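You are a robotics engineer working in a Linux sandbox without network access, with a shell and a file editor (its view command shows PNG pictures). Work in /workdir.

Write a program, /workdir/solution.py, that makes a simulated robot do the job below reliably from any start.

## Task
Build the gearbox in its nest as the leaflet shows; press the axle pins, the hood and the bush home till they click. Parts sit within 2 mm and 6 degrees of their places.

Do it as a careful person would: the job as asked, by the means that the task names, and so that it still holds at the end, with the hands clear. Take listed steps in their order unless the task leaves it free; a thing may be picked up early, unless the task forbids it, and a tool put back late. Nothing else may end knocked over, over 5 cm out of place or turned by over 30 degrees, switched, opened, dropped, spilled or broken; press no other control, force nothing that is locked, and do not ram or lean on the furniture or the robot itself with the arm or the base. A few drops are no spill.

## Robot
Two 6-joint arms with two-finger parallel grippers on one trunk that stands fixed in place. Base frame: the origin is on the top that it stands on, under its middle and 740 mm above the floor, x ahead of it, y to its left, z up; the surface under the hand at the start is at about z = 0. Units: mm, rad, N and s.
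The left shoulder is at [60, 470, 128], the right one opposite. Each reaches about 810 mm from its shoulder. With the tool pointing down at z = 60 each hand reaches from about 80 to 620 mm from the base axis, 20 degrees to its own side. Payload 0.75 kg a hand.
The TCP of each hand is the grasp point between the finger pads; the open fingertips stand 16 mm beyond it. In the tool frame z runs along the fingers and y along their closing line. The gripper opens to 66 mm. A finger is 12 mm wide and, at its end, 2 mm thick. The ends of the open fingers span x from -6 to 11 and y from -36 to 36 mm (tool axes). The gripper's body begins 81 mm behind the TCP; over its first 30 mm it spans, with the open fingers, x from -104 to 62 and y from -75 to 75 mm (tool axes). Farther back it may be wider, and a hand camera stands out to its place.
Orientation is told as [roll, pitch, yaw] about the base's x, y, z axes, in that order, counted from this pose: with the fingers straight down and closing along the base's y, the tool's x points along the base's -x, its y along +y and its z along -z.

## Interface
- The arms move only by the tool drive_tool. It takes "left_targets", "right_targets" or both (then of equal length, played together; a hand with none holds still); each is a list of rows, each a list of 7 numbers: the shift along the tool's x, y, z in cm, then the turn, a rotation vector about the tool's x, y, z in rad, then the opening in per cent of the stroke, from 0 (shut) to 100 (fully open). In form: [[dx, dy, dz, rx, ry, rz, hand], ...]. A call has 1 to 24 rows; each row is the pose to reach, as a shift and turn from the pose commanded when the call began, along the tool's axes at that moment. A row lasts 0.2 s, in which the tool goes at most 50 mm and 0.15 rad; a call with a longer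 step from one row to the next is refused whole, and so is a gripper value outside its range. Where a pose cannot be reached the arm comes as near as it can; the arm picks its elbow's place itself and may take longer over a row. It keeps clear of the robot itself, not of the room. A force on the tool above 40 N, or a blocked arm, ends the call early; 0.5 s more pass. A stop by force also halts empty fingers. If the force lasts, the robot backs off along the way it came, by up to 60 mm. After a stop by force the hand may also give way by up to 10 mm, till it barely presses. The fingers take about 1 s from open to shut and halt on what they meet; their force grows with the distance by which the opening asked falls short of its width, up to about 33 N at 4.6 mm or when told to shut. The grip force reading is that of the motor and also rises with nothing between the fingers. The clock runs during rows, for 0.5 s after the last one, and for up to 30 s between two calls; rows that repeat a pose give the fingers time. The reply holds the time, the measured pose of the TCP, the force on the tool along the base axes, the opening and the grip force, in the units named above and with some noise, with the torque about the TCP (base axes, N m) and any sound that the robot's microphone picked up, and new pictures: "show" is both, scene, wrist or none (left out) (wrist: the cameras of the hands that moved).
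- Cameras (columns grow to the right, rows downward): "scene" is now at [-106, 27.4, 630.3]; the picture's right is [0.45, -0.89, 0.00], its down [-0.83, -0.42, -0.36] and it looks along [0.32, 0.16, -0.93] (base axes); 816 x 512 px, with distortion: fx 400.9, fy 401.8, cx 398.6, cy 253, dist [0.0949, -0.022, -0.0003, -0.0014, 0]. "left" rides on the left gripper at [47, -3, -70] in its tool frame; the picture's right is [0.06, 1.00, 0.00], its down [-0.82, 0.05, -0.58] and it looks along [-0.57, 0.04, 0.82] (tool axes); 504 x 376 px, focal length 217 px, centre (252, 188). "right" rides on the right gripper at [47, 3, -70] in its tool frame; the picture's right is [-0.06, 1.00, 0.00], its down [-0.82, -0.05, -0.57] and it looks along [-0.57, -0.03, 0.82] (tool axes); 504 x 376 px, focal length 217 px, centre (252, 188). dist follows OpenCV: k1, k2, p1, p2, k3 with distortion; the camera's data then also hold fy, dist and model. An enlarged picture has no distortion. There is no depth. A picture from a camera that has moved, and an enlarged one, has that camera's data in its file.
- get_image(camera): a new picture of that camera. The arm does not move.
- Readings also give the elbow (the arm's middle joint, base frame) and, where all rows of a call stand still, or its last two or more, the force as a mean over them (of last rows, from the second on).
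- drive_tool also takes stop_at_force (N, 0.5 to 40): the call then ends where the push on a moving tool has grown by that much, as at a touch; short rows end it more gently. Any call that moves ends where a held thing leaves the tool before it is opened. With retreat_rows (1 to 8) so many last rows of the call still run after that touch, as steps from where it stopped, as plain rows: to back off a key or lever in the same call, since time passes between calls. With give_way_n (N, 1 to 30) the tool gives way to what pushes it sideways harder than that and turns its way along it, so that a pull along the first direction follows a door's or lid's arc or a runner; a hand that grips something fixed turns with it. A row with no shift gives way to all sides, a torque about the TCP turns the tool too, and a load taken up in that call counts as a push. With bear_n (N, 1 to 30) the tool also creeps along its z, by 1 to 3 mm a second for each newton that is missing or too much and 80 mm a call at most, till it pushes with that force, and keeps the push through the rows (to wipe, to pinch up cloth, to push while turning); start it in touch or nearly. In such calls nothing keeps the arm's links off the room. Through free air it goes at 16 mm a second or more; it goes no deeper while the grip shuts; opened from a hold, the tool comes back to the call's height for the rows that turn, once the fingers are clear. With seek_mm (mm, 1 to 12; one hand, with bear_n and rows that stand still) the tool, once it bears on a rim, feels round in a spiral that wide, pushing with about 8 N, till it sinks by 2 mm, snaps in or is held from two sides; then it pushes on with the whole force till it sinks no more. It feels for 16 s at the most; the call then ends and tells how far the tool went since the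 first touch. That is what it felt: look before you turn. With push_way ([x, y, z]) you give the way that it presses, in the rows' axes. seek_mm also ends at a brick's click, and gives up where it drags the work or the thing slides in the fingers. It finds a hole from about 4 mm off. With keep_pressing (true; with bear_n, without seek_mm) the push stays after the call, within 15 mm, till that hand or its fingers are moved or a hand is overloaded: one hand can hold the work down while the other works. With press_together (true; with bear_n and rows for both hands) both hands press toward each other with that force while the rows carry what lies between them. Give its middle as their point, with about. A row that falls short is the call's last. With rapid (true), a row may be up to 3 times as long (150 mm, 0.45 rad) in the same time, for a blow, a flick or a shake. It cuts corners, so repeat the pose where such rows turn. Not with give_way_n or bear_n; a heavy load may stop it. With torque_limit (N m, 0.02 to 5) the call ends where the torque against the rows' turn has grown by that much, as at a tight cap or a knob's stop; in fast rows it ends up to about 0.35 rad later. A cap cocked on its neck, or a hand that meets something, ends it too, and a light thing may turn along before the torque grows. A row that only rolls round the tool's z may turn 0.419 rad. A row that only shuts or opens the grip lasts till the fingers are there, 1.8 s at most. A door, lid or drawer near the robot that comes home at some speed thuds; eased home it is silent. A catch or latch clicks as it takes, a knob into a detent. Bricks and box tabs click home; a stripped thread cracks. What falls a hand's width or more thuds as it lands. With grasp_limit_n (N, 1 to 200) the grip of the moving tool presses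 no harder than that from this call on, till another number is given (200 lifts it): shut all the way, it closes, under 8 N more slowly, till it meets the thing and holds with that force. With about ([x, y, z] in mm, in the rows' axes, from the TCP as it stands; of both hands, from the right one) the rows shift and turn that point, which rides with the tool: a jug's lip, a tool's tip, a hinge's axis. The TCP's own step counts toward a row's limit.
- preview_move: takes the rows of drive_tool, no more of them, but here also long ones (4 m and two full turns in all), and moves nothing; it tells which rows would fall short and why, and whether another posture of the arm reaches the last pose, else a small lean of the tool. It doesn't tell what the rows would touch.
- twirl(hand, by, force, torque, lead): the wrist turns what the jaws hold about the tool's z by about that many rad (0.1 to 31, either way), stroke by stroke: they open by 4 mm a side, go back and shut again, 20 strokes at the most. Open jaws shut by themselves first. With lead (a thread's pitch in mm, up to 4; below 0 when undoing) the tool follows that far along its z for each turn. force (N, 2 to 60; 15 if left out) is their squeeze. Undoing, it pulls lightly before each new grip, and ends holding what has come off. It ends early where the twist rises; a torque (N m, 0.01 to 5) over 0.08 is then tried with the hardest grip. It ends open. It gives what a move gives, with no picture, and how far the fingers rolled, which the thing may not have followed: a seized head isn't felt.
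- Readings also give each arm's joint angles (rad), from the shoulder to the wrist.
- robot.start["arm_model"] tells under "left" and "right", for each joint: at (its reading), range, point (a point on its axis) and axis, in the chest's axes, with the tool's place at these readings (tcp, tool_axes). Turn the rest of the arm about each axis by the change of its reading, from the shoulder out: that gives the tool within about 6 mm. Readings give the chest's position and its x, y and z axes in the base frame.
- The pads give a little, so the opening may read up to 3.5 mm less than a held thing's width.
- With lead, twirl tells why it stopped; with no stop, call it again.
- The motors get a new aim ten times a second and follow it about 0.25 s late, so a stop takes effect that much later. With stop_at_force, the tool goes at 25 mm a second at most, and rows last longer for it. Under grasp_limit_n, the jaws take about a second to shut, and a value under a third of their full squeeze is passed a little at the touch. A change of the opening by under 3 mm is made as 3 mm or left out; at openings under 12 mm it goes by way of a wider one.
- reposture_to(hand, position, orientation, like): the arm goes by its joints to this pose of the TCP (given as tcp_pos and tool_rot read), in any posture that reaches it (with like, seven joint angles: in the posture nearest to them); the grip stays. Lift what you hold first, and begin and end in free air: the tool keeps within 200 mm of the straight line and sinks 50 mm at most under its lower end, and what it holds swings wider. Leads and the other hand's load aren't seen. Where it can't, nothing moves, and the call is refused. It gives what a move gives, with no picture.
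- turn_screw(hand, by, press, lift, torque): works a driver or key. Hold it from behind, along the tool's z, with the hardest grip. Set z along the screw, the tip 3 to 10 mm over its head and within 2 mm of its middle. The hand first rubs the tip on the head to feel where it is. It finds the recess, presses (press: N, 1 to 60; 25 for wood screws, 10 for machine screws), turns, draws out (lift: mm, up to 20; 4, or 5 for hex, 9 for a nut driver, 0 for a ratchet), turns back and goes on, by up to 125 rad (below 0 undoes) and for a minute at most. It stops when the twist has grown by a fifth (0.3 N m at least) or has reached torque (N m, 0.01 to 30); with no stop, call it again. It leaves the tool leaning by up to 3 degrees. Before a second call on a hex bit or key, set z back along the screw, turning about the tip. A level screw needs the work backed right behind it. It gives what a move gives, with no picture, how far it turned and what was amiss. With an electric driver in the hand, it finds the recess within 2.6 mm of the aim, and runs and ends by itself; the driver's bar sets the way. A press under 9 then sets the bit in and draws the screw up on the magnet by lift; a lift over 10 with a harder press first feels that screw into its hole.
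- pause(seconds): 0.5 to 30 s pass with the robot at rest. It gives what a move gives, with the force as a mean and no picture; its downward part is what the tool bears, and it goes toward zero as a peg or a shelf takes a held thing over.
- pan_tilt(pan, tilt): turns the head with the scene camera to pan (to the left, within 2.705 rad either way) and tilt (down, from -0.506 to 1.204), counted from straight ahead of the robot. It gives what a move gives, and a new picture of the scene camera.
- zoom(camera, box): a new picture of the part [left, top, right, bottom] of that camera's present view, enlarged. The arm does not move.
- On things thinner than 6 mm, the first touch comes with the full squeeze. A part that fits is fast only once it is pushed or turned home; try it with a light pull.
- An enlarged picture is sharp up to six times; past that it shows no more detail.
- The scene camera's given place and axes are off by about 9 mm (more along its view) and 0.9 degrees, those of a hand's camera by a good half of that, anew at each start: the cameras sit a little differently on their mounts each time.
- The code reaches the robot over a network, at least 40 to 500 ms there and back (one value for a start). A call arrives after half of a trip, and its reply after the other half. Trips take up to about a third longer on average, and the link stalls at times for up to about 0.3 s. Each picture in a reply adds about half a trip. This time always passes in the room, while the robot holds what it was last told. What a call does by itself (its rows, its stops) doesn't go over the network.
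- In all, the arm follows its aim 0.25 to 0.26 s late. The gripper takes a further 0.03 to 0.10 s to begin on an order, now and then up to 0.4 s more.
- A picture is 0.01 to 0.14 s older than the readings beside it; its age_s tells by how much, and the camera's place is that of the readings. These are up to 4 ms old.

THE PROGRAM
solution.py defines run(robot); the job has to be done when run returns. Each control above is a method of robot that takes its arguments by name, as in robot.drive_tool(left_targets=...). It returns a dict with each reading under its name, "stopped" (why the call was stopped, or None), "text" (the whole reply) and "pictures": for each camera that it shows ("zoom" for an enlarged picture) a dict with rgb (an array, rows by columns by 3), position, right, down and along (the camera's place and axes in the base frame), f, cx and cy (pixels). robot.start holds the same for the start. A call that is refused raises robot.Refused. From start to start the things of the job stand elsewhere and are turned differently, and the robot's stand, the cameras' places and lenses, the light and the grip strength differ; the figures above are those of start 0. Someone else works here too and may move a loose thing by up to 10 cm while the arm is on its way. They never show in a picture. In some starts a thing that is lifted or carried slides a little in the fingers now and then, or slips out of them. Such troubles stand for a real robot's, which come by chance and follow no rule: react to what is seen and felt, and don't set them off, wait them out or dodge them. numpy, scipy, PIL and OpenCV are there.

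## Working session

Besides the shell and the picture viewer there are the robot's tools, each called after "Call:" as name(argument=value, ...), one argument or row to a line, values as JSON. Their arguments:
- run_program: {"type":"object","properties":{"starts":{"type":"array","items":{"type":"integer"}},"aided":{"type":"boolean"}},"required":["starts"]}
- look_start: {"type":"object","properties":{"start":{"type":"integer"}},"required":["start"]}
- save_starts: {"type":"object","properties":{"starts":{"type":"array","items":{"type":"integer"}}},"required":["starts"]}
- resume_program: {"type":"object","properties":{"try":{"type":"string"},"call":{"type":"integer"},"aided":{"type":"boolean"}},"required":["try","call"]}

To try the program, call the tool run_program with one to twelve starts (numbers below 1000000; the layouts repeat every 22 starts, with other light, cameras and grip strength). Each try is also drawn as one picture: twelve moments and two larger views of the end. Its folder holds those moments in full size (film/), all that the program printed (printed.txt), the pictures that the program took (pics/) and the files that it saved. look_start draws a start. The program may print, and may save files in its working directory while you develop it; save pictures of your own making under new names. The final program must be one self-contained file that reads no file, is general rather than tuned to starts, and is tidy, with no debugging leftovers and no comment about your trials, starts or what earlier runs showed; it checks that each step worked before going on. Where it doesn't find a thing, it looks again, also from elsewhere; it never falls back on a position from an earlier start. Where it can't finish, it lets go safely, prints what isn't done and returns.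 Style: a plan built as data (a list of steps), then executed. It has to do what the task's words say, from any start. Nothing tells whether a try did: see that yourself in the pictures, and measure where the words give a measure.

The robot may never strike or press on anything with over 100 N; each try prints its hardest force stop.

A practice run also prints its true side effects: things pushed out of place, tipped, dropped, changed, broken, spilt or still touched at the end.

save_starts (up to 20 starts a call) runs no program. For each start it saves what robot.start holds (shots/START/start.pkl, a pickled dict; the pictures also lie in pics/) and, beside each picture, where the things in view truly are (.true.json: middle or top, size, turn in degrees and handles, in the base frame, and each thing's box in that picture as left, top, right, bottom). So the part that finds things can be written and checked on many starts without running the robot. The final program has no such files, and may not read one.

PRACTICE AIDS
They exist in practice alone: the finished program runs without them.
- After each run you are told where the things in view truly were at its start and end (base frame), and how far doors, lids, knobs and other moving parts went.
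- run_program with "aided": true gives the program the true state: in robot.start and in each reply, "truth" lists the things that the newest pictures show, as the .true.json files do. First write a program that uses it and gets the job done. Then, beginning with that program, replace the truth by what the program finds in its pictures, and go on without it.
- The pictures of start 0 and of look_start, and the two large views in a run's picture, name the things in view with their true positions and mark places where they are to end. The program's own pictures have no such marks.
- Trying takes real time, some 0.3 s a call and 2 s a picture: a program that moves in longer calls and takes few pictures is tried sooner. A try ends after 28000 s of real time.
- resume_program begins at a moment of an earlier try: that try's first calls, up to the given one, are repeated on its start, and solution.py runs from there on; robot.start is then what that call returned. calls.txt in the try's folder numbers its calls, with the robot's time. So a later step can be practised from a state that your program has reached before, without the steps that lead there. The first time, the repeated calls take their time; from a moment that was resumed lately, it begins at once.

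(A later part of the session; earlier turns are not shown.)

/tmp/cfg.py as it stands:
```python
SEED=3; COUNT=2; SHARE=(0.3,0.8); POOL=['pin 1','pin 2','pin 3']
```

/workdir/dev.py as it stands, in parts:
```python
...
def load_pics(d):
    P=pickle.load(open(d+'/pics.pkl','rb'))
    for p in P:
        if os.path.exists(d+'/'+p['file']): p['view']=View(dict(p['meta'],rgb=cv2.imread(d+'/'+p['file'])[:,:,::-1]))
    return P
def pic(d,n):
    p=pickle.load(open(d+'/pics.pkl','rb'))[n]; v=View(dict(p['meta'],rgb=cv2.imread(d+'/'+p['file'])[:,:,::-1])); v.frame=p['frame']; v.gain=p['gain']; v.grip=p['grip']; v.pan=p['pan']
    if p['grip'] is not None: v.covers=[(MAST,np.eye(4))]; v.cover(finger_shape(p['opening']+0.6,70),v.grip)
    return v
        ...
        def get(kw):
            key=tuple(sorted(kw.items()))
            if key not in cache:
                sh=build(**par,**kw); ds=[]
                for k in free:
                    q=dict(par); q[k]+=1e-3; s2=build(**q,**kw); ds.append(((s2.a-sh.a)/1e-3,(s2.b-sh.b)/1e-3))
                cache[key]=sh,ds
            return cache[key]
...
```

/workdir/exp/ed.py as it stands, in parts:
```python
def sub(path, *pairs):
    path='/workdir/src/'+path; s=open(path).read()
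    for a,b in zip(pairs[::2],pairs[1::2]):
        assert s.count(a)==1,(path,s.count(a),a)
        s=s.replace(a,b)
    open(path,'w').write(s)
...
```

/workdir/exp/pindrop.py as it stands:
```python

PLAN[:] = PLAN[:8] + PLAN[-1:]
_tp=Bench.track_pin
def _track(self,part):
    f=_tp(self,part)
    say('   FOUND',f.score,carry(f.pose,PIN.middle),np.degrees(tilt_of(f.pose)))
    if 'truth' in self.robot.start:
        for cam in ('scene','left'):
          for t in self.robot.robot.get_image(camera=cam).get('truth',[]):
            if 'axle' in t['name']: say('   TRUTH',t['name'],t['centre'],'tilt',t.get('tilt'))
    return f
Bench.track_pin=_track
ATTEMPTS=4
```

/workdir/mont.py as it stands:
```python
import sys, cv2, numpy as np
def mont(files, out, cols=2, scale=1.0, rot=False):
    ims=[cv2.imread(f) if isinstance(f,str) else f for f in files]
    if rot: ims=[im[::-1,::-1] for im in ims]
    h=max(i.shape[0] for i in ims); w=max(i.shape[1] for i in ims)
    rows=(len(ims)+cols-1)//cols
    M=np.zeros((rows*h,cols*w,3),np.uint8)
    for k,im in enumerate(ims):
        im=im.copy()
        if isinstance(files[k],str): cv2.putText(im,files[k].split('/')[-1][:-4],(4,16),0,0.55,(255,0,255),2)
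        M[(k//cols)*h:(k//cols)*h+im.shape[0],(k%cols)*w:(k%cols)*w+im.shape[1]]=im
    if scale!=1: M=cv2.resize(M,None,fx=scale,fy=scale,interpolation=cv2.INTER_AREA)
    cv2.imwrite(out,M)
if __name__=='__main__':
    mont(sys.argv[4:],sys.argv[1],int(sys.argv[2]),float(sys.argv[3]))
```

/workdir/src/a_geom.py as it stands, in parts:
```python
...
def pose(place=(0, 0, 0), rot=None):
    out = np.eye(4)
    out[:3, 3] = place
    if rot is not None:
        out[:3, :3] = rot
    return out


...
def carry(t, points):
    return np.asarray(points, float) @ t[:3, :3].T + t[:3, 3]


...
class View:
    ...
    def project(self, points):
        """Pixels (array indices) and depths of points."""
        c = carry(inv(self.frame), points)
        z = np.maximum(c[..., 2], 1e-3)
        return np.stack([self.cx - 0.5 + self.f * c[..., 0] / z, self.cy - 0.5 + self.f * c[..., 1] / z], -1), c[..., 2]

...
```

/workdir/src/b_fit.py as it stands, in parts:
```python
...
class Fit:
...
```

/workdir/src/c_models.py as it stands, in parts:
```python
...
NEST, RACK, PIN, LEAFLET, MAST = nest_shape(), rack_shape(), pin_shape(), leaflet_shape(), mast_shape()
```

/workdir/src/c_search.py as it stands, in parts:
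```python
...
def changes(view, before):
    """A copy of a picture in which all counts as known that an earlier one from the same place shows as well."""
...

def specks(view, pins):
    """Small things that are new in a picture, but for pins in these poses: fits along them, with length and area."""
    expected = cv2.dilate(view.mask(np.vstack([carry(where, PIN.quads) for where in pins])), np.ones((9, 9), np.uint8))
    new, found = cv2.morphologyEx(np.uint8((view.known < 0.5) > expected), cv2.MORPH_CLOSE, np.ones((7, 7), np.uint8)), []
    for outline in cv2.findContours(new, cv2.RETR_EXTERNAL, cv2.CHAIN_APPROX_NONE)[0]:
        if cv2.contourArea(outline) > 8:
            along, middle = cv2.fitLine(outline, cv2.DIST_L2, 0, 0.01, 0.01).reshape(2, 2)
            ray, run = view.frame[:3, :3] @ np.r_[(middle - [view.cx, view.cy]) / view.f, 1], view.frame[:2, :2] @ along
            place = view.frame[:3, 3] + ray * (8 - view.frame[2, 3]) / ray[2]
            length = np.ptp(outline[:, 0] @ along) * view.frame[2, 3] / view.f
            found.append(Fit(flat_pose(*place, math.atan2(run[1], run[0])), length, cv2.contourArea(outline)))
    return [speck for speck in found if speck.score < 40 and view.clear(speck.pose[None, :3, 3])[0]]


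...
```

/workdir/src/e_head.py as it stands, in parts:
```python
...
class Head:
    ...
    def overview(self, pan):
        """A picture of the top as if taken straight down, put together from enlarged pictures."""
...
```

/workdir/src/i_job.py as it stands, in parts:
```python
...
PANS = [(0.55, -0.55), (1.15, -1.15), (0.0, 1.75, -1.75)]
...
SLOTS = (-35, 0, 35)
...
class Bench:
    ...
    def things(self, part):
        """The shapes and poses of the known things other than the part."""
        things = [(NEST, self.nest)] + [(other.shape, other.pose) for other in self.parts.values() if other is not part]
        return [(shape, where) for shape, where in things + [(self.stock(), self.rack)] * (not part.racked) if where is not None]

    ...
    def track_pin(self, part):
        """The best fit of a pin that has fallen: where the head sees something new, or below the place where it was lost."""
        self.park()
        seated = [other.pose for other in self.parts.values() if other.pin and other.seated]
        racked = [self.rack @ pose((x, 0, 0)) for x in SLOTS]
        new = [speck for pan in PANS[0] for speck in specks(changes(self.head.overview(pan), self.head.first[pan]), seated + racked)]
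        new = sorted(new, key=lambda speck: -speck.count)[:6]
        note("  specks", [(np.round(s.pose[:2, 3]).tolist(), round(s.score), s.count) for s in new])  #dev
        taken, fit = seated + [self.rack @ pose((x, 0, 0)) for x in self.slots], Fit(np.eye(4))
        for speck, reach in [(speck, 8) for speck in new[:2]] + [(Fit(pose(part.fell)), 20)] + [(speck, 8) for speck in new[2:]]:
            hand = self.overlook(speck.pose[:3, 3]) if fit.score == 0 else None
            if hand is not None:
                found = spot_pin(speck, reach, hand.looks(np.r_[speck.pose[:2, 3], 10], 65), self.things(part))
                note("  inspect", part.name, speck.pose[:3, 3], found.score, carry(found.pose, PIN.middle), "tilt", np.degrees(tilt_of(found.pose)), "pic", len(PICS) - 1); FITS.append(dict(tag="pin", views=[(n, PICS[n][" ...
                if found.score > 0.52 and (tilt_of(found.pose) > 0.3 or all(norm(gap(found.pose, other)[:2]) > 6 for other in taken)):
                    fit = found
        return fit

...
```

Call:
run_program(
  starts=[15,11,17],
  aided=true,
)

```text
start 15: the program ran to its end; ended at 433 s after 400 calls; force stops 0; side effects: none; picture: runs/043_start15/film.png
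truly, at the start (base frame, mm): gear housing middle [10.0, -187.0, 19.0], turned 70.0 degrees; white gear middle [283.0, 233.0, 18.0], turned 73.0 degrees; yellow gear middle [301.0, 290.0, 18.0], turned 73.0 degrees; red gear middle [265.0, 176.0, 18.0], turned 73.0 degrees; output gear middle [74.0, 126.0, 10.0], turned -152.0 degrees; worm motor middle [316.0, -139.0, 8.0], turned -60.0 degrees; motor driver board middle [284.0, -301.0, 7.0], turned -53.0 degrees; gearbox hood middle [-35.0, 200.0, 10.0], turned -66.0 degrees; output bush middle [263.0, -214.0, 6.0], turned 123.0 degrees; gear parts board middle [240.0, 246.0, 9.0], turned 73.0 degrees; housing parts board middle [107.0, -195.0, 6.0], turned 87.0 degrees
truly, at the end (base frame, mm): gear housing middle [130.0, 20.0, 23.0], turned 90.0 degrees; white gear middle [290.0, 231.0, 18.0], turned 71.0 degrees; yellow gear middle [309.0, 288.0, 18.0], turned 71.0 degrees; red gear middle [270.0, 175.0, 18.0], turned 71.0 degrees; output gear middle [74.0, 126.0, 10.0], turned -152.0 degrees; worm motor middle [316.0, -139.0, 8.0], turned -60.0 degrees; motor driver board middle [284.0, -301.0, 7.0], turned -53.0 degrees; axle pin middle [217.0, 31.0, 12.0], turned 31.0 degrees; axle pin middle [202.0, 224.0, 17.0], turned 71.0 degrees; axle pin middle [214.0, 257.0, 17.0], turned 71.0 degrees; gearbox hood middle [-35.0, 200.0, 10.0], turned -66.0 degrees; output bush middle [263.0, -214.0, 6.0], turned 123.0 degrees; gear parts board middle [247.0, 246.0, 9.0], turned 71.0 degrees; housing parts board middle [107.0, -195.0, 6.0], turned 87.0 degrees
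Setback: the pin 1 slipped out of the fingers
Setback: the fingers missed the pin 1
Setback: the fingers missed the pin 1
Setback: the fingers missed the pin 1
Not done: press the first axle pin home; press the second axle pin home; press the third axle pin home

start 11: the program ran to its end; ended at 429 s after 363 calls; force stops 0; side effects: none; picture: runs/043_start11/film.png
truly, at the start (base frame, mm): gear housing middle [66.0, -155.0, 20.0], turned 177.0 degrees; white gear middle [227.0, 272.0, 18.0], turned 68.0 degrees; yellow gear middle [249.0, 327.0, 18.0], turned 68.0 degrees; red gear middle [205.0, 216.0, 18.0], turned 68.0 degrees; output gear middle [253.0, 121.0, 10.0], turned 6.0 degrees; worm motor middle [234.0, -17.0, 8.0], turned 49.0 degrees; motor driver board middle [21.0, -283.0, 10.0], turned -148.0 degrees; gearbox hood middle [-17.0, 235.0, 10.0], turned -4.0 degrees; output bush middle [204.0, -385.0, 6.0], turned -171.0 degrees; gear parts board middle [185.0, 289.0, 9.0], turned 68.0 degrees; housing parts board middle [87.0, -188.0, 6.0], turned 81.0 degrees
truly, at the end (base frame, mm): gear housing middle [130.0, 20.0, 23.0], turned 90.0 degrees; white gear middle [227.0, 271.0, 18.0], turned 69.0 degrees; yellow gear middle [249.0, 327.0, 18.0], turned 69.0 degrees; red gear middle [205.0, 216.0, 18.0], turned 68.0 degrees; output gear middle [253.0, 121.0, 10.0], turned 6.0 degrees; worm motor middle [234.0, -17.0, 8.0], turned 49.0 degrees; motor driver board middle [21.0, -283.0, 10.0], turned -148.0 degrees; axle pin middle [122.0, 41.0, 23.0], turned 60.0 degrees; gearbox hood middle [-17.0, 235.0, 10.0], turned -4.0 degrees; output bush middle [204.0, -385.0, 6.0], turned -171.0 degrees; gear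 parts board middle [186.0, 288.0, 9.0], turned 69.0 degrees; housing parts board middle [87.0, -188.0, 6.0], turned 81.0 degrees
Setback: the pin 1 slipped out of the fingers
Setback: the pin 3 slipped out of the fingers
The gearbox is built.

start 17: the program ran to its end; ended at 394 s after 293 calls; force stops 0; side effects: none; picture: runs/043_start17/film.png
truly, at the start (base frame, mm): gear housing middle [352.0, -164.0, 15.0], turned -15.0 degrees; white gear middle [171.0, 262.0, 18.0], turned 82.0 degrees; yellow gear middle [179.0, 322.0, 18.0], turned 82.0 degrees; red gear middle [163.0, 203.0, 18.0], turned 82.0 degrees; output gear middle [45.0, 293.0, 13.0], turned -123.0 degrees; worm motor middle [190.0, -288.0, 12.0], turned 77.0 degrees; motor driver board middle [295.0, -47.0, 7.0], turned 158.0 degrees; gearbox hood middle [-128.0, 216.0, 10.0], turned -161.0 degrees; output bush middle [279.0, 91.0, 6.0], turned -68.0 degrees; housing parts board middle [102.0, -221.0, 6.0], turned 118.0 degrees; gear parts board middle [126.0, 268.0, 9.0], turned 82.0 degrees
truly, at the end (base frame, mm): gear housing middle [130.0, 20.0, 23.0], turned 90.0 degrees; white gear middle [171.0, 260.0, 18.0], turned 83.0 degrees; yellow gear middle [178.0, 320.0, 18.0], turned 83.0 degrees; red gear middle [163.0, 201.0, 18.0], turned 83.0 degrees; output gear middle [44.0, 291.0, 13.0], turned -126.0 degrees; worm motor middle [190.0, -288.0, 12.0], turned 77.0 degrees; motor driver board middle [295.0, -47.0, 7.0], turned 158.0 degrees; axle pin middle [87.0, 235.0, 17.0], turned 83.0 degrees; axle pin middle [91.0, 270.0, 17.0], turned 83.0 degrees; gearbox hood middle [-128.0, 216.0, 10.0], turned -161.0 degrees; output bush middle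 [279.0, 91.0, 6.0], turned -68.0 degrees; gear parts board middle [126.0, 266.0, 9.0], turned 83.0 degrees; housing parts board middle [102.0, -221.0, 6.0], turned 118.0 degrees
Setback: the pin 1 slipped out of the fingers
Setback: the fingers missed the pin 1
Setback: the fingers missed the pin 1
Setback: the fingers missed the pin 1
Not done: press the first axle pin home; press the second axle pin home; press the third axle pin home
```

```bash
cd /workdir; for s in 15 11 17; do echo "#### $s"; awk '/DROP pin/{f=1} f' runs/043_start$s/out.txt | grep "FOUND\|TRUTH.*tilt [1-9]\|UPEND\|shut\|again\|SETBACK\|DROP\|specks\|inspect" | uniq | cut -c1-175 | head -22; done
```

```text
#### 15
DROP pin 1 [155.29  97.61  73.84]
SETBACK the pin 1 slipped out of the fingers
  specks [([182.0, 123.0], 28, 676.0), ([182.0, 123.0], 29, 665.0), ([188.0, 187.0], 36, 441.0), ([161.0, 175.0], 33, 171.0), ([256.0, 179.0], 13, 97.5), ([144.0, 193.0], 13, 
  inspect pin 1 [181.66 122.96   8.  ] 0.66 [186.76 125.34   2.01] tilt 89.95 pic 119
   FOUND 0.66 [186.76 125.34   2.01] 89.95
   TRUTH axle pin [186.0, 123.0, 2.0] tilt 90
UPEND pin 1 left 29.41 width 4.0 leans [ 19.48 -68.18] tilts [89.95  2.28] [-0.18 -0.    2.51]
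  again 0.49 [ 0.11 -0.88 -0.1   0.01 -2.91 -3.55] pic 121
  shut 2.8 4.0 [ 0.4  -1.62  0.82 -0.08  0.19 -1.4 ]
  specks [([226.0, 33.0], 29, 669.0), ([226.0, 33.0], 29, 653.0), ([187.0, 187.0], 28, 357.0), ([257.0, 182.0], 20, 136.5), ([267.0, 167.0], 30, 116.0), ([208.0, 349.0], 19, 6
  inspect pin 1 [226.09  32.96   8.  ] 0.7 [230.9   33.06   1.98] tilt 89.95 pic 143
   FOUND 0.7 [230.9   33.06   1.98] 89.95
   TRUTH axle pin [230.0, 32.0, 2.0] tilt 90
UPEND pin 1 left 22.91 width 4.0 leans [ 29.22 -58.44] tilts [89.95  2.28] [-1.31 -0.   12.73]
  again 0.63 [ 0.27  1.28 -0.26  0.92 -1.09  0.51] pic 145
  shut 0.0 4.0 [-5.67  1.66  0.5   0.96 -0.16  1.16]
SETBACK the fingers missed the pin 1
  specks [([226.0, 33.0], 29, 689.5), ([226.0, 33.0], 28, 656.0), ([188.0, 191.0], 38, 520.0), ([159.0, 175.0], 32, 153.5), ([256.0, 178.0], 16, 96.0), ([177.0, 191.0], 13, 72
  inspect pin 1 [225.94  32.87   8.  ] 0.67 [230.78  34.46   2.02] tilt 89.82 pic 167
   FOUND 0.67 [230.78  34.46   2.02] 89.82
   TRUTH axle pin [230.0, 32.0, 2.0] tilt 90
UPEND pin 1 left 27.94 width 4.0 leans [ 19.48 -68.18] tilts [89.82  2.15] [ 0.  0. 12.]
#### 11
DROP pin 1 [118.45 123.19  74.05]
SETBACK the pin 1 slipped out of the fingers
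  specks [([116.0, 153.0], 20, 393.0), ([118.0, 153.0], 17, 354.0), ([239.0, -0.0], 10, 86.5), ([124.0, 227.0], 9, 45.5), ([170.0, 354.0], 6, 14.5), ([116.0, 230.0], 4, 11.5)]
  inspect pin 1 [116.3 152.9   8. ] 0.9 [117.53 152.76  11.25] tilt 0.49 pic 111
   FOUND 0.9 [117.53 152.76  11.25] 0.49
  again 0.81 [-0.05 -0.38 -0.79  0.37 -0.14 -0.05] pic 114
  shut 2.7 4.0 [ 0.03  0.47  0.27 -0.16  0.11  0.26]
  again 0.9 [-0.04  0.13  0.01  0.07  0.03  0.03] pic 124
  shut 2.4 4.0 [-0.15 -1.05  0.83  0.02 -0.13  0.03]
  again 0.89 [-0.12 -0.1   0.24 -0.12  0.17 -0.07] pic 134
  shut 2.4 4.0 [ 0.84  0.23 -0.75  0.26 -0.3  -0.03]
DROP pin 3 [122.31  96.52  72.8 ]
SETBACK the pin 3 slipped out of the fingers
  specks [([123.0, 123.0], 21, 469.5), ([123.0, 123.0], 21, 416.5), ([206.0, 224.0], 17, 311.5), ([211.0, 213.0], 33, 233.5), ([192.0, 227.0], 24, 147.0), ([223.0, 197.0], 25,
  inspect pin 3 [123.24 122.95   8.  ] 0.88 [124.15 123.45  12.15] tilt 0.43 pic 156
   FOUND 0.88 [124.15 123.45  12.15] 0.43
   TRUTH axle pin [132.0, 22.0, 23.0] tilt 1
  again 0.8 [ 0.08 -0.06 -0.22 -0.09  0.14 -0.33] pic 159
  shut 2.4 4.0 [ 0.84 -0.41  0.18 -0.03 -0.1   0.05]
#### 17
DROP pin 1 [103.99  75.45  73.47]
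SETBACK the pin 1 slipped out of the fingers
  specks [([172.0, 262.0], 36, 1837.0), ([169.0, 259.0], 39, 1603.5), ([163.0, 203.0], 39, 1254.0), ([163.0, 201.0], 38, 1133.5), ([98.0, 327.0], 26, 627.5), ([99.0, 330.0], 2
  inspect pin 1 [172.29 261.75   8.  ] 0.64 [166.8  262.89  16.66] tilt 0.27 pic 119
   FOUND 0.64 [166.8  262.89  16.66] 0.27
  again 0.5 [ 8.27  3.5   0.37  1.04 -1.7  -1.15] pic 122
  shut 0.0 4.0 [ 0.88 -1.64  1.5   0.12 -0.13  0.06]
SETBACK the fingers missed the pin 1
  specks [([172.0, 262.0], 36, 1436.5), ([163.0, 203.0], 40, 1357.5), ([163.0, 201.0], 39, 1314.0), ([98.0, 327.0], 26, 651.5), ([99.0, 330.0], 25, 577.5), ([52.0, 300.0], 25,
  inspect pin 1 [171.5  261.96   8.  ] 0.62 [163.78 257.69  22.59] tilt 90.01 pic 144
   FOUND 0.62 [163.78 257.69  22.59] 90.01
UPEND pin 1 left 9.13 width 4.0 leans [ 29.22 -58.44] tilts [90.01  2.35] [ 1.46 -0.   14.62]
  again 0.45 [ -8.93 -11.82   0.06   0.1   -0.25   6.86] pic 146
  shut 0.0 4.0 [ 4.98  0.05  1.93 -0.13  0.98 -1.97]
SETBACK the fingers missed the pin 1
  specks [([173.0, 262.0], 37, 1867.0), ([163.0, 201.0], 39, 1457.5), ([164.0, 203.0], 39, 1312.0), ([98.0, 327.0], 26, 698.5), ([99.0, 330.0], 24, 566.5), ([52.0, 300.0], 25,
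  inspect pin 1 [173.28 261.55   8.  ] 0.61 [169.   263.74  22.89] tilt 88.72 pic 168
   FOUND 0.61 [169.   263.74  22.89] 88.72
UPEND pin 1 left 9.49 width 4.0 leans [ 29.22 -58.44] tilts [88.72  1.06] [ 0.46 -0.   18.69]
  again 0.39 [ -8.54 -12.37  -0.01  -1.24  -0.34  -4.84] pic 170
  shut 0.0 4.0 [ 3.96 -0.48 -0.25  0.2   1.54 -1.47]
SETBACK the fingers missed the pin 1
```

```bash
cd /workdir; cat > /tmp/p.py <<'E'
from ed import *
sub('c_search.py','def specks(view, pins):','def specks(view, things):','but for pins in these poses:','apart from known things:',
'np.vstack([carry(where, PIN.quads) for where in pins])), np.ones((9, 9), np.uint8))','np.vstack([carry(where, shape.quads) for shape, where in things])), np.ones((11, 11), np.uint8))',
'if cv2.contourArea(outline) > 8:','if 8 < cv2.contourArea(outline) < 900:')
sub('i_job.py','''        seated = [other.pose for other in self.parts.values() if other.pin and other.seated]
        racked = [self.rack @ pose((x, 0, 0)) for x in SLOTS]
        new = [speck for pan in PANS[0] for speck in specks(changes(self.head.overview(pan), self.head.first[pan]), seated + racked)]
''','''        known = [thing for thing in self.things(part) if thing[0] not in (NEST, self.parts["housing"].shape)]
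        known += [(PIN, self.rack @ pose((x, 0, 0))) for x in SLOTS]
        new = [speck for pan in PANS[0] for speck in specks(changes(self.head.overview(pan), self.head.first[pan]), known)]
''','''        taken, fit = seated + [self.rack @ pose((x, 0, 0)) for x in self.slots], Fit(np.eye(4))
''','''        taken = [other.pose for other in self.parts.values() if other.pin and other.seated]
        taken, fit = taken + [self.rack @ pose((x, 0, 0)) for x in self.slots], Fit(np.eye(4))
''')
E
./r /tmp/p.py; sed -i 's/ATTEMPTS=4/ATTEMPTS=6/' exp/pindrop.py; ./build exp/devlog.py exp/drop.py /tmp/cfg.py exp/pindrop.py; cat build; cat src/a_geom.py; sed -n 1,74p src/d_arm.py
```

```text
#!/bin/bash
cd /workdir; cat src/*.py "$@" > solution.py; python3 -m py_compile solution.py
import copy
import math
import re

import cv2
import numpy as np
from scipy.optimize import least_squares
from scipy.spatial import cKDTree
from scipy.spatial.transform import Rotation

# ---------------------------------------------------------------- rigid poses

UP = np.array([0.0, 0.0, 1.0])
TOOL_DOWN = np.diag([-1.0, 1.0, -1.0])


def turn(vector):
    return cv2.Rodrigues(np.asarray(vector, float).reshape(3, 1))[0]


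def turn_of(matrix):
    return Rotation.from_matrix(matrix).as_rotvec()


def pose(place=(0, 0, 0), rot=None):
    out = np.eye(4)
    out[:3, 3] = place
    if rot is not None:
        out[:3, :3] = rot
    return out


def flat_pose(x, y, z, yaw=0.0):
    return pose((x, y, z), turn((0, 0, yaw)))


def raised(t, height):
    return pose(t[:3, 3] + height * UP, t[:3, :3])


def inv(t):
    return pose(-t[:3, :3].T @ t[:3, 3], t[:3, :3].T)


def carry(t, points):
    return np.asarray(points, float) @ t[:3, :3].T + t[:3, 3]


def nudged(t, step):
    """The pose shifted by step[:3] and turned about its own origin by step[3:], both in the outer axes."""
    return pose(t[:3, 3] + step[:3], turn(step[3:]) @ t[:3, :3])


def gap(a, b):
    """The step that nudges b onto a."""
    return np.r_[a[:3, 3] - b[:3, 3], turn_of(a[:3, :3] @ b[:3, :3].T)]


def yaw_of(t):
    return math.atan2(t[1, 0], t[0, 0])


def tilt_of(t):
    return math.acos(min(1.0, max(-1.0, t[2, 2])))


def wrap(angle):
    return (angle + math.pi) % (2 * math.pi) - math.pi


def norm(v):
    return float(np.linalg.norm(v))


def unit(v):
    return v / np.maximum(np.linalg.norm(v, axis=-1, keepdims=True), 1e-12)


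def spread(*sigmas):
    """Information matrix of independent errors."""
    return np.diag(1.0 / np.square(np.array(sigmas, float)))


# ---------------------------------------------------------------- shapes


def circle(r, x=0.0, y=0.0, sides=24, phase=0.0):
    a = phase + np.arange(sides) * 2 * math.pi / sides
    return np.c_[x + r * np.cos(a), y + r * np.sin(a)]


def oblong(length, width, r=0.0, x=0.0, y=0.0, steps=4):
    corners = [(1, 1), (-1, 1), (-1, -1), (1, -1)]
    if r == 0:
        return np.array([(x + i * length / 2, y + j * width / 2) for i, j in corners])
    out = []
    for k, (i, j) in enumerate(corners):
        for a in (k + np.linspace(0, 1, steps + 1)) * math.pi / 2:
            out.append((x + i * (length / 2 - r) + r * math.cos(a), y + j * (width / 2 - r) + r * math.sin(a)))
    return np.array(out)


class Shape:
    """Four-sided faces that hide things, and the edges between them that a picture can show."""

    def __init__(self):
        self.quads, self.colours, self.rows, self.rough = [], [], [], np.zeros((0, 4, 3))
        self.swatches, self._cloud = {}, None

    def loft(self, levels, colour, place=None, ends=(True, True), mute=(), soft=(), rough=False, crease=0.6):
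        """A skin over outlines [(outline, z), ...] that run up the outside, over the top and down any inside.

        Levels in mute give no edge, and those in soft only where they form the silhouette. A rough skin
        stands for finer detail and gives no edges at all.
        """
        rings = [np.c_[o, np.full(len(o), z)] if z is not None else np.asarray(o, float) for o, z in levels]
        first = int(ends[0])
        if ends[0]:
            rings.insert(0, np.tile(rings[0].mean(0), (len(rings[0]), 1)))
        if ends[1]:
            rings.append(np.tile(rings[-1].mean(0), (len(rings[0]), 1)))
        rings = np.array(rings if place is None else [carry(place, r) for r in rings])
        ahead = np.roll(rings, -1, 1)
        quads = np.stack([rings[:-1], ahead[:-1], ahead[1:], rings[1:]], 2)
        normals = unit(np.cross(quads[:, :, 2] - quads[:, :, 0], quads[:, :, 3] - quads[:, :, 1]))
        self.quads.append(quads.reshape(-1, 4, 3))
        self.colours += [colour] * (quads.shape[0] * quads.shape[1])
        if rough:
            self.rough = np.concatenate([self.rough, self.quads[-1]])
            return self
        for k in range(first, first + len(levels)):
            if k - first not in mute:
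                below, above = normals[max(k - 1, 0)], normals[min(k, len(normals) - 1)]
                self._edges(rings[k], ahead[k], below, above, np.full(len(below), k - first not in soft))
        for k in range(first, first + len(levels) - 1):
            before = np.roll(normals[k], 1, 0)
            self._edges(rings[k], rings[k + 1], before, normals[k], (before * normals[k]).sum(1) < crease)
        return self

    def lathe(self, profile, colour, x=0.0, y=0.0, sides=24, **more):
        return self.loft([(circle(r, x, y, sides), z) for r, z in profile], colour, **more)

    def decal(self, outline, z, colour):
        return self.loft([(outline, z + 0.02)], colour, ends=(False, True))

    def add(self, other, place):
        self.quads.append(carry(place, other.quads))
        self.colours += list(other.colours)
        rot = place[:3, :3].T
        self._edges(carry(place, other.a), carry(place, other.b), other.n1 @ rot, other.n2 @ rot, other.sharp)
        return self

    def _edges(self, a, b, n1, n2, sharp):
        self.rows.append(np.c_[a, b, n1, n2, sharp])

    def done(self):
        self.quads = np.concatenate(self.quads)
        self.colours = np.array(self.colours, float)
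        rows = np.concatenate(self.rows) if self.rows else np.zeros((0, 13))
        self.a, self.b, self.n1, self.n2, self.sharp = rows[:, :3], rows[:, 3:6], rows[:, 6:9], rows[:, 9:12], rows[:, 12] > 0
        self.normals = unit(np.cross(self.quads[:, 2] - self.quads[:, 0], self.quads[:, 3] - self.quads[:, 1]))
        corners = self.quads.reshape(-1, 3)
        self.low, self.high = corners.min(0), corners.max(0)
        self.middle = (self.low + self.high) / 2
        self.radius = float(np.linalg.norm(corners - self.middle, axis=1).max())
        return self

    def cloud(self):
        """Points about 2 mm apart on all faces."""
        if self._cloud is None:
            patches = []
            for a, b, c, d in self.quads:
                u = np.linspace(0, 1, int(max(norm(b - a), norm(c - d)) / 2) + 2)[:, None, None]
                v = np.linspace(0, 1, int(max(norm(d - a), norm(c - b)) / 2) + 2)[None, :, None]
                patches.append(((a + u * (b - a)) * (1 - v) + (d + u * (c - d)) * v).reshape(-1, 3))
            points = np.concatenate(patches)
            self._cloud = points[np.unique(np.round(points), axis=0, return_index=True)[1]]
        return self._cloud

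    def hits(self, eye, points):
        """For rays from eye to points: the share of the way at which the first face is met, and that face."""
        height = ((self.quads[:, 0] - eye) * self.normals).sum(1)
        front = np.flatnonzero(height < -1e-6)
        share, face = np.full(len(points), np.inf), np.full(len(points), -1)
        rays = points - eye
        to_middle = self.middle - eye
        along = unit(rays) @ to_middle
        near = np.flatnonzero(to_middle @ to_middle - along ** 2 < self.radius ** 2)
        if len(front) == 0 or len(near) == 0:
            return share, face
        q = self.quads[front] - eye
        walls = np.cross(np.roll(q, -1, 1), q).astype(np.float32)
        rays32 = rays[near].astype(np.float32)
        inside = rays32 @ walls[:, 0].T >= 0
        for k in (1, 2, 3):
            inside &= rays32 @ walls[:, k].T >= 0
        i, j = np.nonzero(inside)
        t = height[front[j]] / np.minimum((rays[near[i]] * self.normals[front[j]]).sum(1), -1e-9)
        order = np.argsort(-t)
        share[near[i[order]]] = t[order]
        face[near[i[order]]] = front[j[order]]
        return share, face

    def hides(self, eye, points, slack=0.25):
        share = self.hits(eye, points)[0]
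        return share < 1 - slack / np.linalg.norm(points - eye, axis=1)


# ---------------------------------------------------------------- pictures


class View:
    """A pinhole picture; frame is the camera's pose (x right, y down, z along)."""

    def __init__(self, picture):
        self.rgb = np.ascontiguousarray(picture["rgb"])
        self.f, self.cx, self.cy = float(picture["f"]), float(picture["cx"]), float(picture["cy"])
        self.height, self.width = self.rgb.shape[:2]
        axes = np.array([picture["right"], picture["down"], picture["along"]], float).T
        self.read = pose(picture["position"], Rotation.from_matrix(axes).as_matrix())
        self.frame = self.read
        self.gain = np.ones(3)
        self.covers, self.hidden = [], np.zeros((self.height, self.width), bool)
        self.known = np.zeros((self.height, self.width), np.float32)
        self.memo = {}

    def around(self, point, span):
        """The part of the picture that shows span mm round a point."""
        pixel, depth = self.project(point)
        half = span / 2 * self.f / depth
        size = np.array([self.width, self.height])
        low = np.clip(pixel - half, 0, size - 16).astype(int)
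        high = np.clip(pixel + half, low + 16, size).astype(int)
        part, window = copy.copy(self), np.s_[low[1]:high[1], low[0]:high[0]]
        part.rgb, part.hidden, part.known, part.memo = np.ascontiguousarray(self.rgb[window]), self.hidden[window], self.known[window], {}
        (part.cx, part.cy), (part.width, part.height) = (self.cx, self.cy) - low, high - low
        return part

    def project(self, points):
        """Pixels (array indices) and depths of points."""
        c = carry(inv(self.frame), points)
        z = np.maximum(c[..., 2], 1e-3)
        return np.stack([self.cx - 0.5 + self.f * c[..., 0] / z, self.cy - 0.5 + self.f * c[..., 1] / z], -1), c[..., 2]

    def inside(self, pixels, margin=2):
        u, v = pixels[..., 0], pixels[..., 1]
        return (u > margin) & (v > margin) & (u < self.width - 1 - margin) & (v < self.height - 1 - margin)

    def sample(self, pixels, blur=0):
        if blur not in self.memo:
            image = self.rgb.astype(np.float32)
            self.memo[blur] = cv2.GaussianBlur(image, (0, 0), blur) if blur else image
        grid = np.asarray(pixels, np.float32).reshape(len(pixels), -1, 2)
        out = cv2.remap(self.memo[blur], grid, None, cv2.INTER_LINEAR, borderMode=cv2.BORDER_REPLICATE)
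        return out.reshape(pixels.shape[:-1] + (3,))

    def cells(self, points):
        """The rows and columns where points show, and which of them do."""
        pixels = self.project(points)[0] + 0.5
        u, v = np.clip(pixels[..., 0], 0, self.width - 1).astype(int), np.clip(pixels[..., 1], 0, self.height - 1).astype(int)
        return (v, u), self.inside(pixels, 0)

    def lookup(self, image, points):
        """The values that a map of this picture's size has where the points show."""
        cells, shown = self.cells(points)
        return image[cells] * shown

    def mask(self, quads):
        """Ones where the faces show."""
        mask, (pixels, depths) = np.zeros(self.hidden.shape, np.uint8), self.project(quads)
        for corners in pixels[depths.min(1) > 2]:
            cv2.fillConvexPoly(mask, np.round(corners).astype(np.int32), 1)
        return mask

    def cover(self, shape, where):
        """Notes a thing that stands in front of all else."""
        self.covers = self.covers + [(shape, where)]
        self.hidden = self.hidden | (self.mask(carry(where, shape.quads)) > 0)

    def clear(self, points, others=()):
        """Which points lie in the picture with nothing known in front of them."""
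        pixels, depth = self.project(points)
        ok = (depth > 5) & self.inside(pixels)
        for shape, where in list(self.covers) + list(others):
            if ok.any():
                back = inv(where)
                ok[ok] = ~shape.hides(carry(back, self.frame[:3, 3]), carry(back, points[ok]))
        return ok


# ---------------------------------------------------------------- the arms

STROKE = 66.0
TCP_TO_TIP = pose((2.5, 0, 16))
JOINTS = [0, 1, 3, 4, 5, 6]
BASE, SHOULDER, WRIST = 0, 1, 4
JOINT_SETS = [np.flatnonzero([(n >> j) & 1 for j in range(6)]) for n in range(1, 64)]
PLAY = np.array([3.4, 22.0, 9.0, 2.4, 4.2, 2.2]) * 1e-3
SAG = np.array([0.0, -7.0, 0.0, 8.0, 0.0, -4.0]) * 1e-3
JITTER = np.array([1.0, 2.0, 4.0, 2.2, 3.0, 3.0]) * 1e-3
STIFFNESS = np.array([90.0, 150.0, 200.0, 130.0, 60.0, 20.0]) * 1e3


class Setback(Exception):
    """A step did not work out; it may be tried again."""


def steps(start, goal, pace):
    """Poses along a straight line, at most pace mm apart."""
    step = gap(goal, start)
    count = int(max(norm(step[:3]) / pace, norm(step[3:]) / 0.12)) + 1
    return [nudged(start, step * k / count) for k in range(1, count + 1)]


class Ear:
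    """Counts the catches that are heard to take, and those heard to let go."""

    def __init__(self):
        self.clicks = self.pops = 0

    def hear(self, reply):
        heard = str(reply.get("heard"))
        self.clicks += heard.count("snap") + heard.count("click")
        self.pops += heard.count("pop")


class Chain:
    """Kinematics of one arm, from the joint angles to the grip frame."""

    def __init__(self, model, chest):
        self.rest = np.array(model["at"])[JOINTS]
        self.range = np.array(model["range"])[JOINTS]
        self.points = np.array(model["point"])[JOINTS] + chest
        self.axes = unit(np.array(model["axis"])[JOINTS])
        tool = Rotation.from_matrix(np.array(model["tool_axes"]).T).as_matrix()
        self.end = pose(np.array(model["tcp"]) + chest, tool) @ TCP_TO_TIP

    def forward(self, q):
        rot, shift = np.eye(3), np.zeros(3)
        axes, points = np.zeros((6, 3)), np.zeros((6, 3))
        for j in range(6):
            axes[j], points[j] = rot @ self.axes[j], rot @ self.points[j] + shift
            rot = rot @ turn(self.axes[j] * (q[j] - self.rest[j]))
            shift = points[j] - rot @ self.points[j]
        end = pose(shift, rot) @ self.end
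        return end, np.vstack([np.cross(axes, end[:3, 3] - points).T, axes.T])

    def solve(self, target, q):
        """Joint angles near q for a pose, or None."""
        scale = np.array([1, 1, 1, 200, 200, 200.0])
        for _ in range(25):
            end, jac = self.forward(q)
            miss = gap(target, end) * scale
            if np.abs(miss).max() < 0.005:
                return q
            jac = jac * scale[:, None]
            step = np.linalg.solve(jac.T @ jac + np.eye(6) * 4, jac.T @ miss)
            q = q + step * min(1.0, 0.4 / np.abs(step).max())
        return None


class Arm:
```

Call:
run_program(
  starts=[17,20],
  aided=true,
)

```text
start 17: the program ran to its end; ended at 871 s after 718 calls; force stops 0; side effects: none; picture: runs/044_start17/film.png
truly, at the start (base frame, mm): gear housing middle [352.0, -164.0, 15.0], turned -15.0 degrees; white gear middle [171.0, 262.0, 18.0], turned 82.0 degrees; yellow gear middle [179.0, 322.0, 18.0], turned 82.0 degrees; red gear middle [163.0, 203.0, 18.0], turned 82.0 degrees; output gear middle [45.0, 293.0, 13.0], turned -123.0 degrees; worm motor middle [190.0, -288.0, 12.0], turned 77.0 degrees; motor driver board middle [295.0, -47.0, 7.0], turned 158.0 degrees; gearbox hood middle [-128.0, 216.0, 10.0], turned -161.0 degrees; output bush middle [279.0, 91.0, 6.0], turned -68.0 degrees; housing parts board middle [102.0, -221.0, 6.0], turned 118.0 degrees; gear parts board middle [126.0, 268.0, 9.0], turned 82.0 degrees
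truly, at the end (base frame, mm): gear housing middle [130.0, 20.0, 23.0], turned 90.0 degrees; white gear middle [171.0, 260.0, 18.0], turned 83.0 degrees; yellow gear middle [179.0, 320.0, 18.0], turned 83.0 degrees; red gear middle [163.0, 201.0, 18.0], turned 83.0 degrees; output gear middle [44.0, 291.0, 13.0], turned -125.0 degrees; worm motor middle [190.0, -288.0, 12.0], turned 77.0 degrees; motor driver board middle [295.0, -47.0, 7.0], turned 158.0 degrees; gearbox hood middle [-128.0, 216.0, 10.0], turned -161.0 degrees; output bush middle [279.0, 91.0, 6.0], turned -68.0 degrees; gear parts board middle [126.0, 266.0, 9.0], turned 83.0 degrees; housing parts board middle [102.0, -221.0, 6.0], turned 118.0 degrees
Setback: the pin 1 slipped out of the fingers
Setback: the fingers missed the pin 1
Setback: the fingers missed the pin 1
Setback: the fingers missed the pin 1
Setback: the fingers missed the pin 1
Setback: the pin 3 slipped out of the fingers
Setback: the fingers missed the pin 3
Setback: the fingers missed the pin 3
Setback: the fingers missed the pin 3
Setback: the fingers missed the pin 3
Setback: the fingers missed the pin 3
Not done: press the third axle pin home

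start 20: the program ran to its end; ended at 617 s after 399 calls; force stops 0; side effects: none; picture: runs/044_start20/film.png
truly, at the start (base frame, mm): gear housing middle [11.0, -246.0, 20.0], turned -116.0 degrees; white gear middle [147.0, 237.0, 18.0], turned 97.0 degrees; yellow gear middle [140.0, 296.0, 18.0], turned 97.0 degrees; red gear middle [155.0, 177.0, 18.0], turned 97.0 degrees; output gear middle [262.0, 207.0, 10.0], turned 110.0 degrees; worm motor middle [317.0, -186.0, 8.0], turned 2.0 degrees; motor driver board middle [37.0, -124.0, 12.0], turned 20.0 degrees; gearbox hood middle [-114.0, 218.0, 10.0], turned 19.0 degrees; output bush middle [283.0, 99.0, 6.0], turned -25.0 degrees; gear parts board middle [103.0, 231.0, 9.0], turned 97.0 degrees; housing parts board middle [82.0, -203.0, 6.0], turned 84.0 degrees
truly, at the end (base frame, mm): gear housing middle [130.0, 20.0, 23.0], turned 90.0 degrees; white gear middle [148.0, 233.0, 18.0], turned 99.0 degrees; yellow gear middle [140.0, 292.0, 18.0], turned 84.0 degrees; red gear middle [158.0, 174.0, 18.0], turned 99.0 degrees; output gear middle [262.0, 207.0, 10.0], turned 110.0 degrees; worm motor middle [317.0, -186.0, 8.0], turned 2.0 degrees; motor driver board middle [37.0, -124.0, 12.0], turned 20.0 degrees; axle pin middle [86.0, 130.0, 12.0], turned 102.0 degrees; axle pin middle [75.0, 187.0, 17.0], turned 98.0 degrees; gearbox hood middle [-114.0, 218.0, 10.0], turned 19.0 degrees; output bush middle [283.0, 99.0, 6.0], turned -25.0 degrees; gear parts board middle [104.0, 226.0, 9.0], turned 99.0 degrees; housing parts board middle [82.0, -203.0, 6.0], turned 84.0 degrees
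Setback: the pin 1 slipped out of the fingers
Setback: the pin 1 is nowhere to be seen
Setback: the fingers missed the pin 1
Setback: the fingers missed the pin 1
Setback: the fingers missed the pin 1
Setback: the fingers missed the pin 1
Not done: press the first axle pin home; press the second axle pin home; press the third axle pin home
```

```bash
cd /workdir; for s in 17 20; do echo "#### $s"; awk '/DROP pin/{f=1} f' runs/044_start$s/out.txt | grep "FOUND\|TRUTH.*tilt [1-9]\|UPEND\|shut\|again\|SETBACK\|DROP\|specks\|  sight" | uniq | cut -c1-150 | head -30; done; grep -h "TRUTH" runs/044_start20/out.txt | head -3
```

```text
#### 17
DROP pin 1 [103.54  76.97  72.82]
SETBACK the pin 1 slipped out of the fingers
  specks [([98.0, 328.0], 22, 451.5), ([98.0, 326.0], 15, 294.5), ([100.0, 100.0], 20, 260.5), ([101.0, 102.0], 18, 243.5), ([103.0, 338.0], 13, 93.0)
   FOUND 0.54 [ 92.43 333.48  17.  ] 1.23
  again 0.36 [ 3.91  0.79  2.25  2.99 -0.64 -0.54] pic 122
  shut 0.0 4.0 [ 0.14  0.29  0.18 -0.03 -0.29  0.13]
SETBACK the fingers missed the pin 1
  specks [([98.0, 327.0], 25, 495.0), ([100.0, 331.0], 22, 370.0), ([100.0, 101.0], 20, 307.0), ([102.0, 102.0], 17, 215.5)]
   FOUND 0.53 [ 91.99 332.    12.17] 1.13
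  again 0.41 [ 9.06  0.77  0.01  0.24 -1.87  0.42] pic 147
  shut 0.0 4.0 [-0.26 -0.85  0.25 -0.28 -0.16  0.08]
SETBACK the fingers missed the pin 1
  specks [([98.0, 327.0], 25, 483.5), ([100.0, 331.0], 23, 410.0), ([100.0, 101.0], 21, 277.0), ([102.0, 101.0], 17, 210.5), ([178.0, 303.0], 11, 12.0
   FOUND 0.53 [101.59 334.05  22.07] 0.69
  again 0.43 [-9.47  0.21 -0.08  0.26  1.11  0.19] pic 172
  shut 0.0 4.0 [ 0.47 -1.31  0.72  0.74  0.22 -0.09]
SETBACK the fingers missed the pin 1
  specks [([98.0, 327.0], 25, 485.0), ([98.0, 326.0], 15, 306.5), ([100.0, 101.0], 21, 286.0), ([102.0, 101.0], 17, 264.0), ([102.0, 338.0], 13, 87.5)
   FOUND 0.56 [ 91.92 332.11  12.65] 1.89
  again 0.35 [-0.64 -0.81  1.32  1.11  0.54 -1.31] pic 199
  shut 0.0 4.0 [ 0.55 -0.23  0.83  0.03 -0.26  0.46]
SETBACK the fingers missed the pin 1
  specks [([98.0, 328.0], 24, 475.5), ([100.0, 101.0], 21, 290.0), ([98.0, 326.0], 16, 276.0), ([102.0, 101.0], 17, 253.0), ([103.0, 338.0], 13, 92.5)
   FOUND 0.87 [ 97.5  100.81  17.51] 0.47
  again 0.8 [-0.36  0.02  0.52 -0.09  0.05  0.73] pic 226
  shut 2.5 4.0 [0.38 0.02 0.13 0.08 0.12 0.09]
  sight rack 0.77 pin 0.87 [ 83.87 235.41   3.31] [-0.45 -2.32 -0.45  0.09  0.05  0.22] pic 233
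  again 0.9 [0.04 0.18 0.26 0.04 0.07 0.05] pic 236
  shut 2.5 4.0 [-0.76 -0.58  0.04 -0.12 -0.03 -0.23]
  sight rack 0.7 pin 0.85 [ 83.81 235.16   2.87] [-0.07 -0.4  -0.79 -0.15 -0.1   0.  ] pic 243
#### 20
DROP pin 1 [ 97.14 102.21  73.84]
SETBACK the pin 1 slipped out of the fingers
  specks [([67.0, 277.0], 7, 40.0), ([115.0, 137.0], 13, 24.0), ([67.0, 293.0], 6, 18.0), ([65.0, 278.0], 10, 16.0), ([67.0, 293.0], 6, 14.0), ([131.0
   FOUND 0.0 [ 0.  0. 12.] 0.0
SETBACK the pin 1 is nowhere to be seen
  specks [([66.0, 278.0], 11, 65.0), ([41.0, 309.0], 25, 46.0), ([66.0, 278.0], 10, 31.0), ([138.0, 140.0], 16, 21.0), ([67.0, 293.0], 6, 20.0), ([67.
   FOUND 0.64 [ 39.55 310.95   1.96] 90.11
UPEND pin 1 left 45.9 width 4.0 leans [-48.7   38.96] tilts [90.11  2.44] [-1.98  0.   14.25]
  again 0.35 [ 9.58  3.89  0.06  0.22 -0.43 -0.38] pic 147
  shut 0.0 4.0 [-4.26  0.54 -3.05  0.21  2.53 -1.05]
SETBACK the fingers missed the pin 1
  specks [([139.0, 279.0], 28, 468.5), ([140.0, 278.0], 26, 388.5), ([154.0, 217.0], 22, 262.5), ([152.0, 218.0], 22, 202.5), ([164.0, 157.0], 27, 178
   FOUND 0.62 [134.4  282.48  11.42] 0.8
  again 0.4 [12.6   8.72  1.91 -0.3  -0.8   0.72] pic 170
  shut 10.4 4.0 [-0.3   0.4   0.17  0.25  0.2   0.18]
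SETBACK the fingers missed the pin 1
  specks [([141.0, 278.0], 30, 508.0), ([143.0, 277.0], 28, 467.5), ([154.0, 217.0], 22, 293.5), ([164.0, 156.0], 29, 276.0), ([165.0, 157.0], 31, 239
   FOUND 0.59 [134.5  284.27  16.97] 0.91
  again 0.43 [13.07  8.22  1.39  0.05 -0.37  0.16] pic 193
  shut 10.4 4.0 [ 0.42  0.14  0.47 -0.    0.05 -0.3 ]
SETBACK the fingers missed the pin 1
  specks [([140.0, 278.0], 32, 608.0), ([142.0, 277.0], 30, 567.0), ([154.0, 217.0], 22, 260.5), ([164.0, 157.0], 31, 230.5), ([164.0, 156.0], 27, 225
   FOUND 0.64 [140.65 286.31  11.67] 0.45
  again 0.47 [ 4.18 -8.29 -0.11 -0.75 -0.51  0.03] pic 216
  shut 0.0 4.0 [ 1.08 -0.05  0.39  0.08  0.12  0.21]
SETBACK the fingers missed the pin 1
   TRUTH axle pin [86.0, 130.0, 12.0] tilt 0
   TRUTH axle pin [73.0, 191.0, 17.0] tilt 0
   TRUTH axle pin [68.0, 225.0, 17.0] tilt 0
```

```bash
cd /workdir; cat > /tmp/s.py <<'E'
from dev import *
d='runs/044_start20'
P=pickle.load(open(d+'/pics.pkl','rb')); L=[n for n,p in enumerate(P) if p.get('pan') is not None]; print(L)
ims=[]
for a,b in ((L[4],L[6]),(L[5],L[7])):
    A,B=pic(d,a),pic(d,b)
    k=changes(B,A).known
    u,v=B.project(np.array([[100,170,0.]]))[0][0].astype(int)
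    sl=np.s_[max(0,v-110):v+110,max(0,u-250):u+250]
    ims+=[A.rgb[sl][:,:,::-1],B.rgb[sl][:,:,::-1],np.repeat((255*k[sl]).astype(np.uint8)[...,None],3,2)]
mont([np.ascontiguousarray(i) for i in ims],'v/a.png',3)
E
./r /tmp/s.py
```

```text
[3, 12, 51, 60, 69, 78, 93, 102, 125, 134, 149, 158, 172, 181, 195, 204]
```

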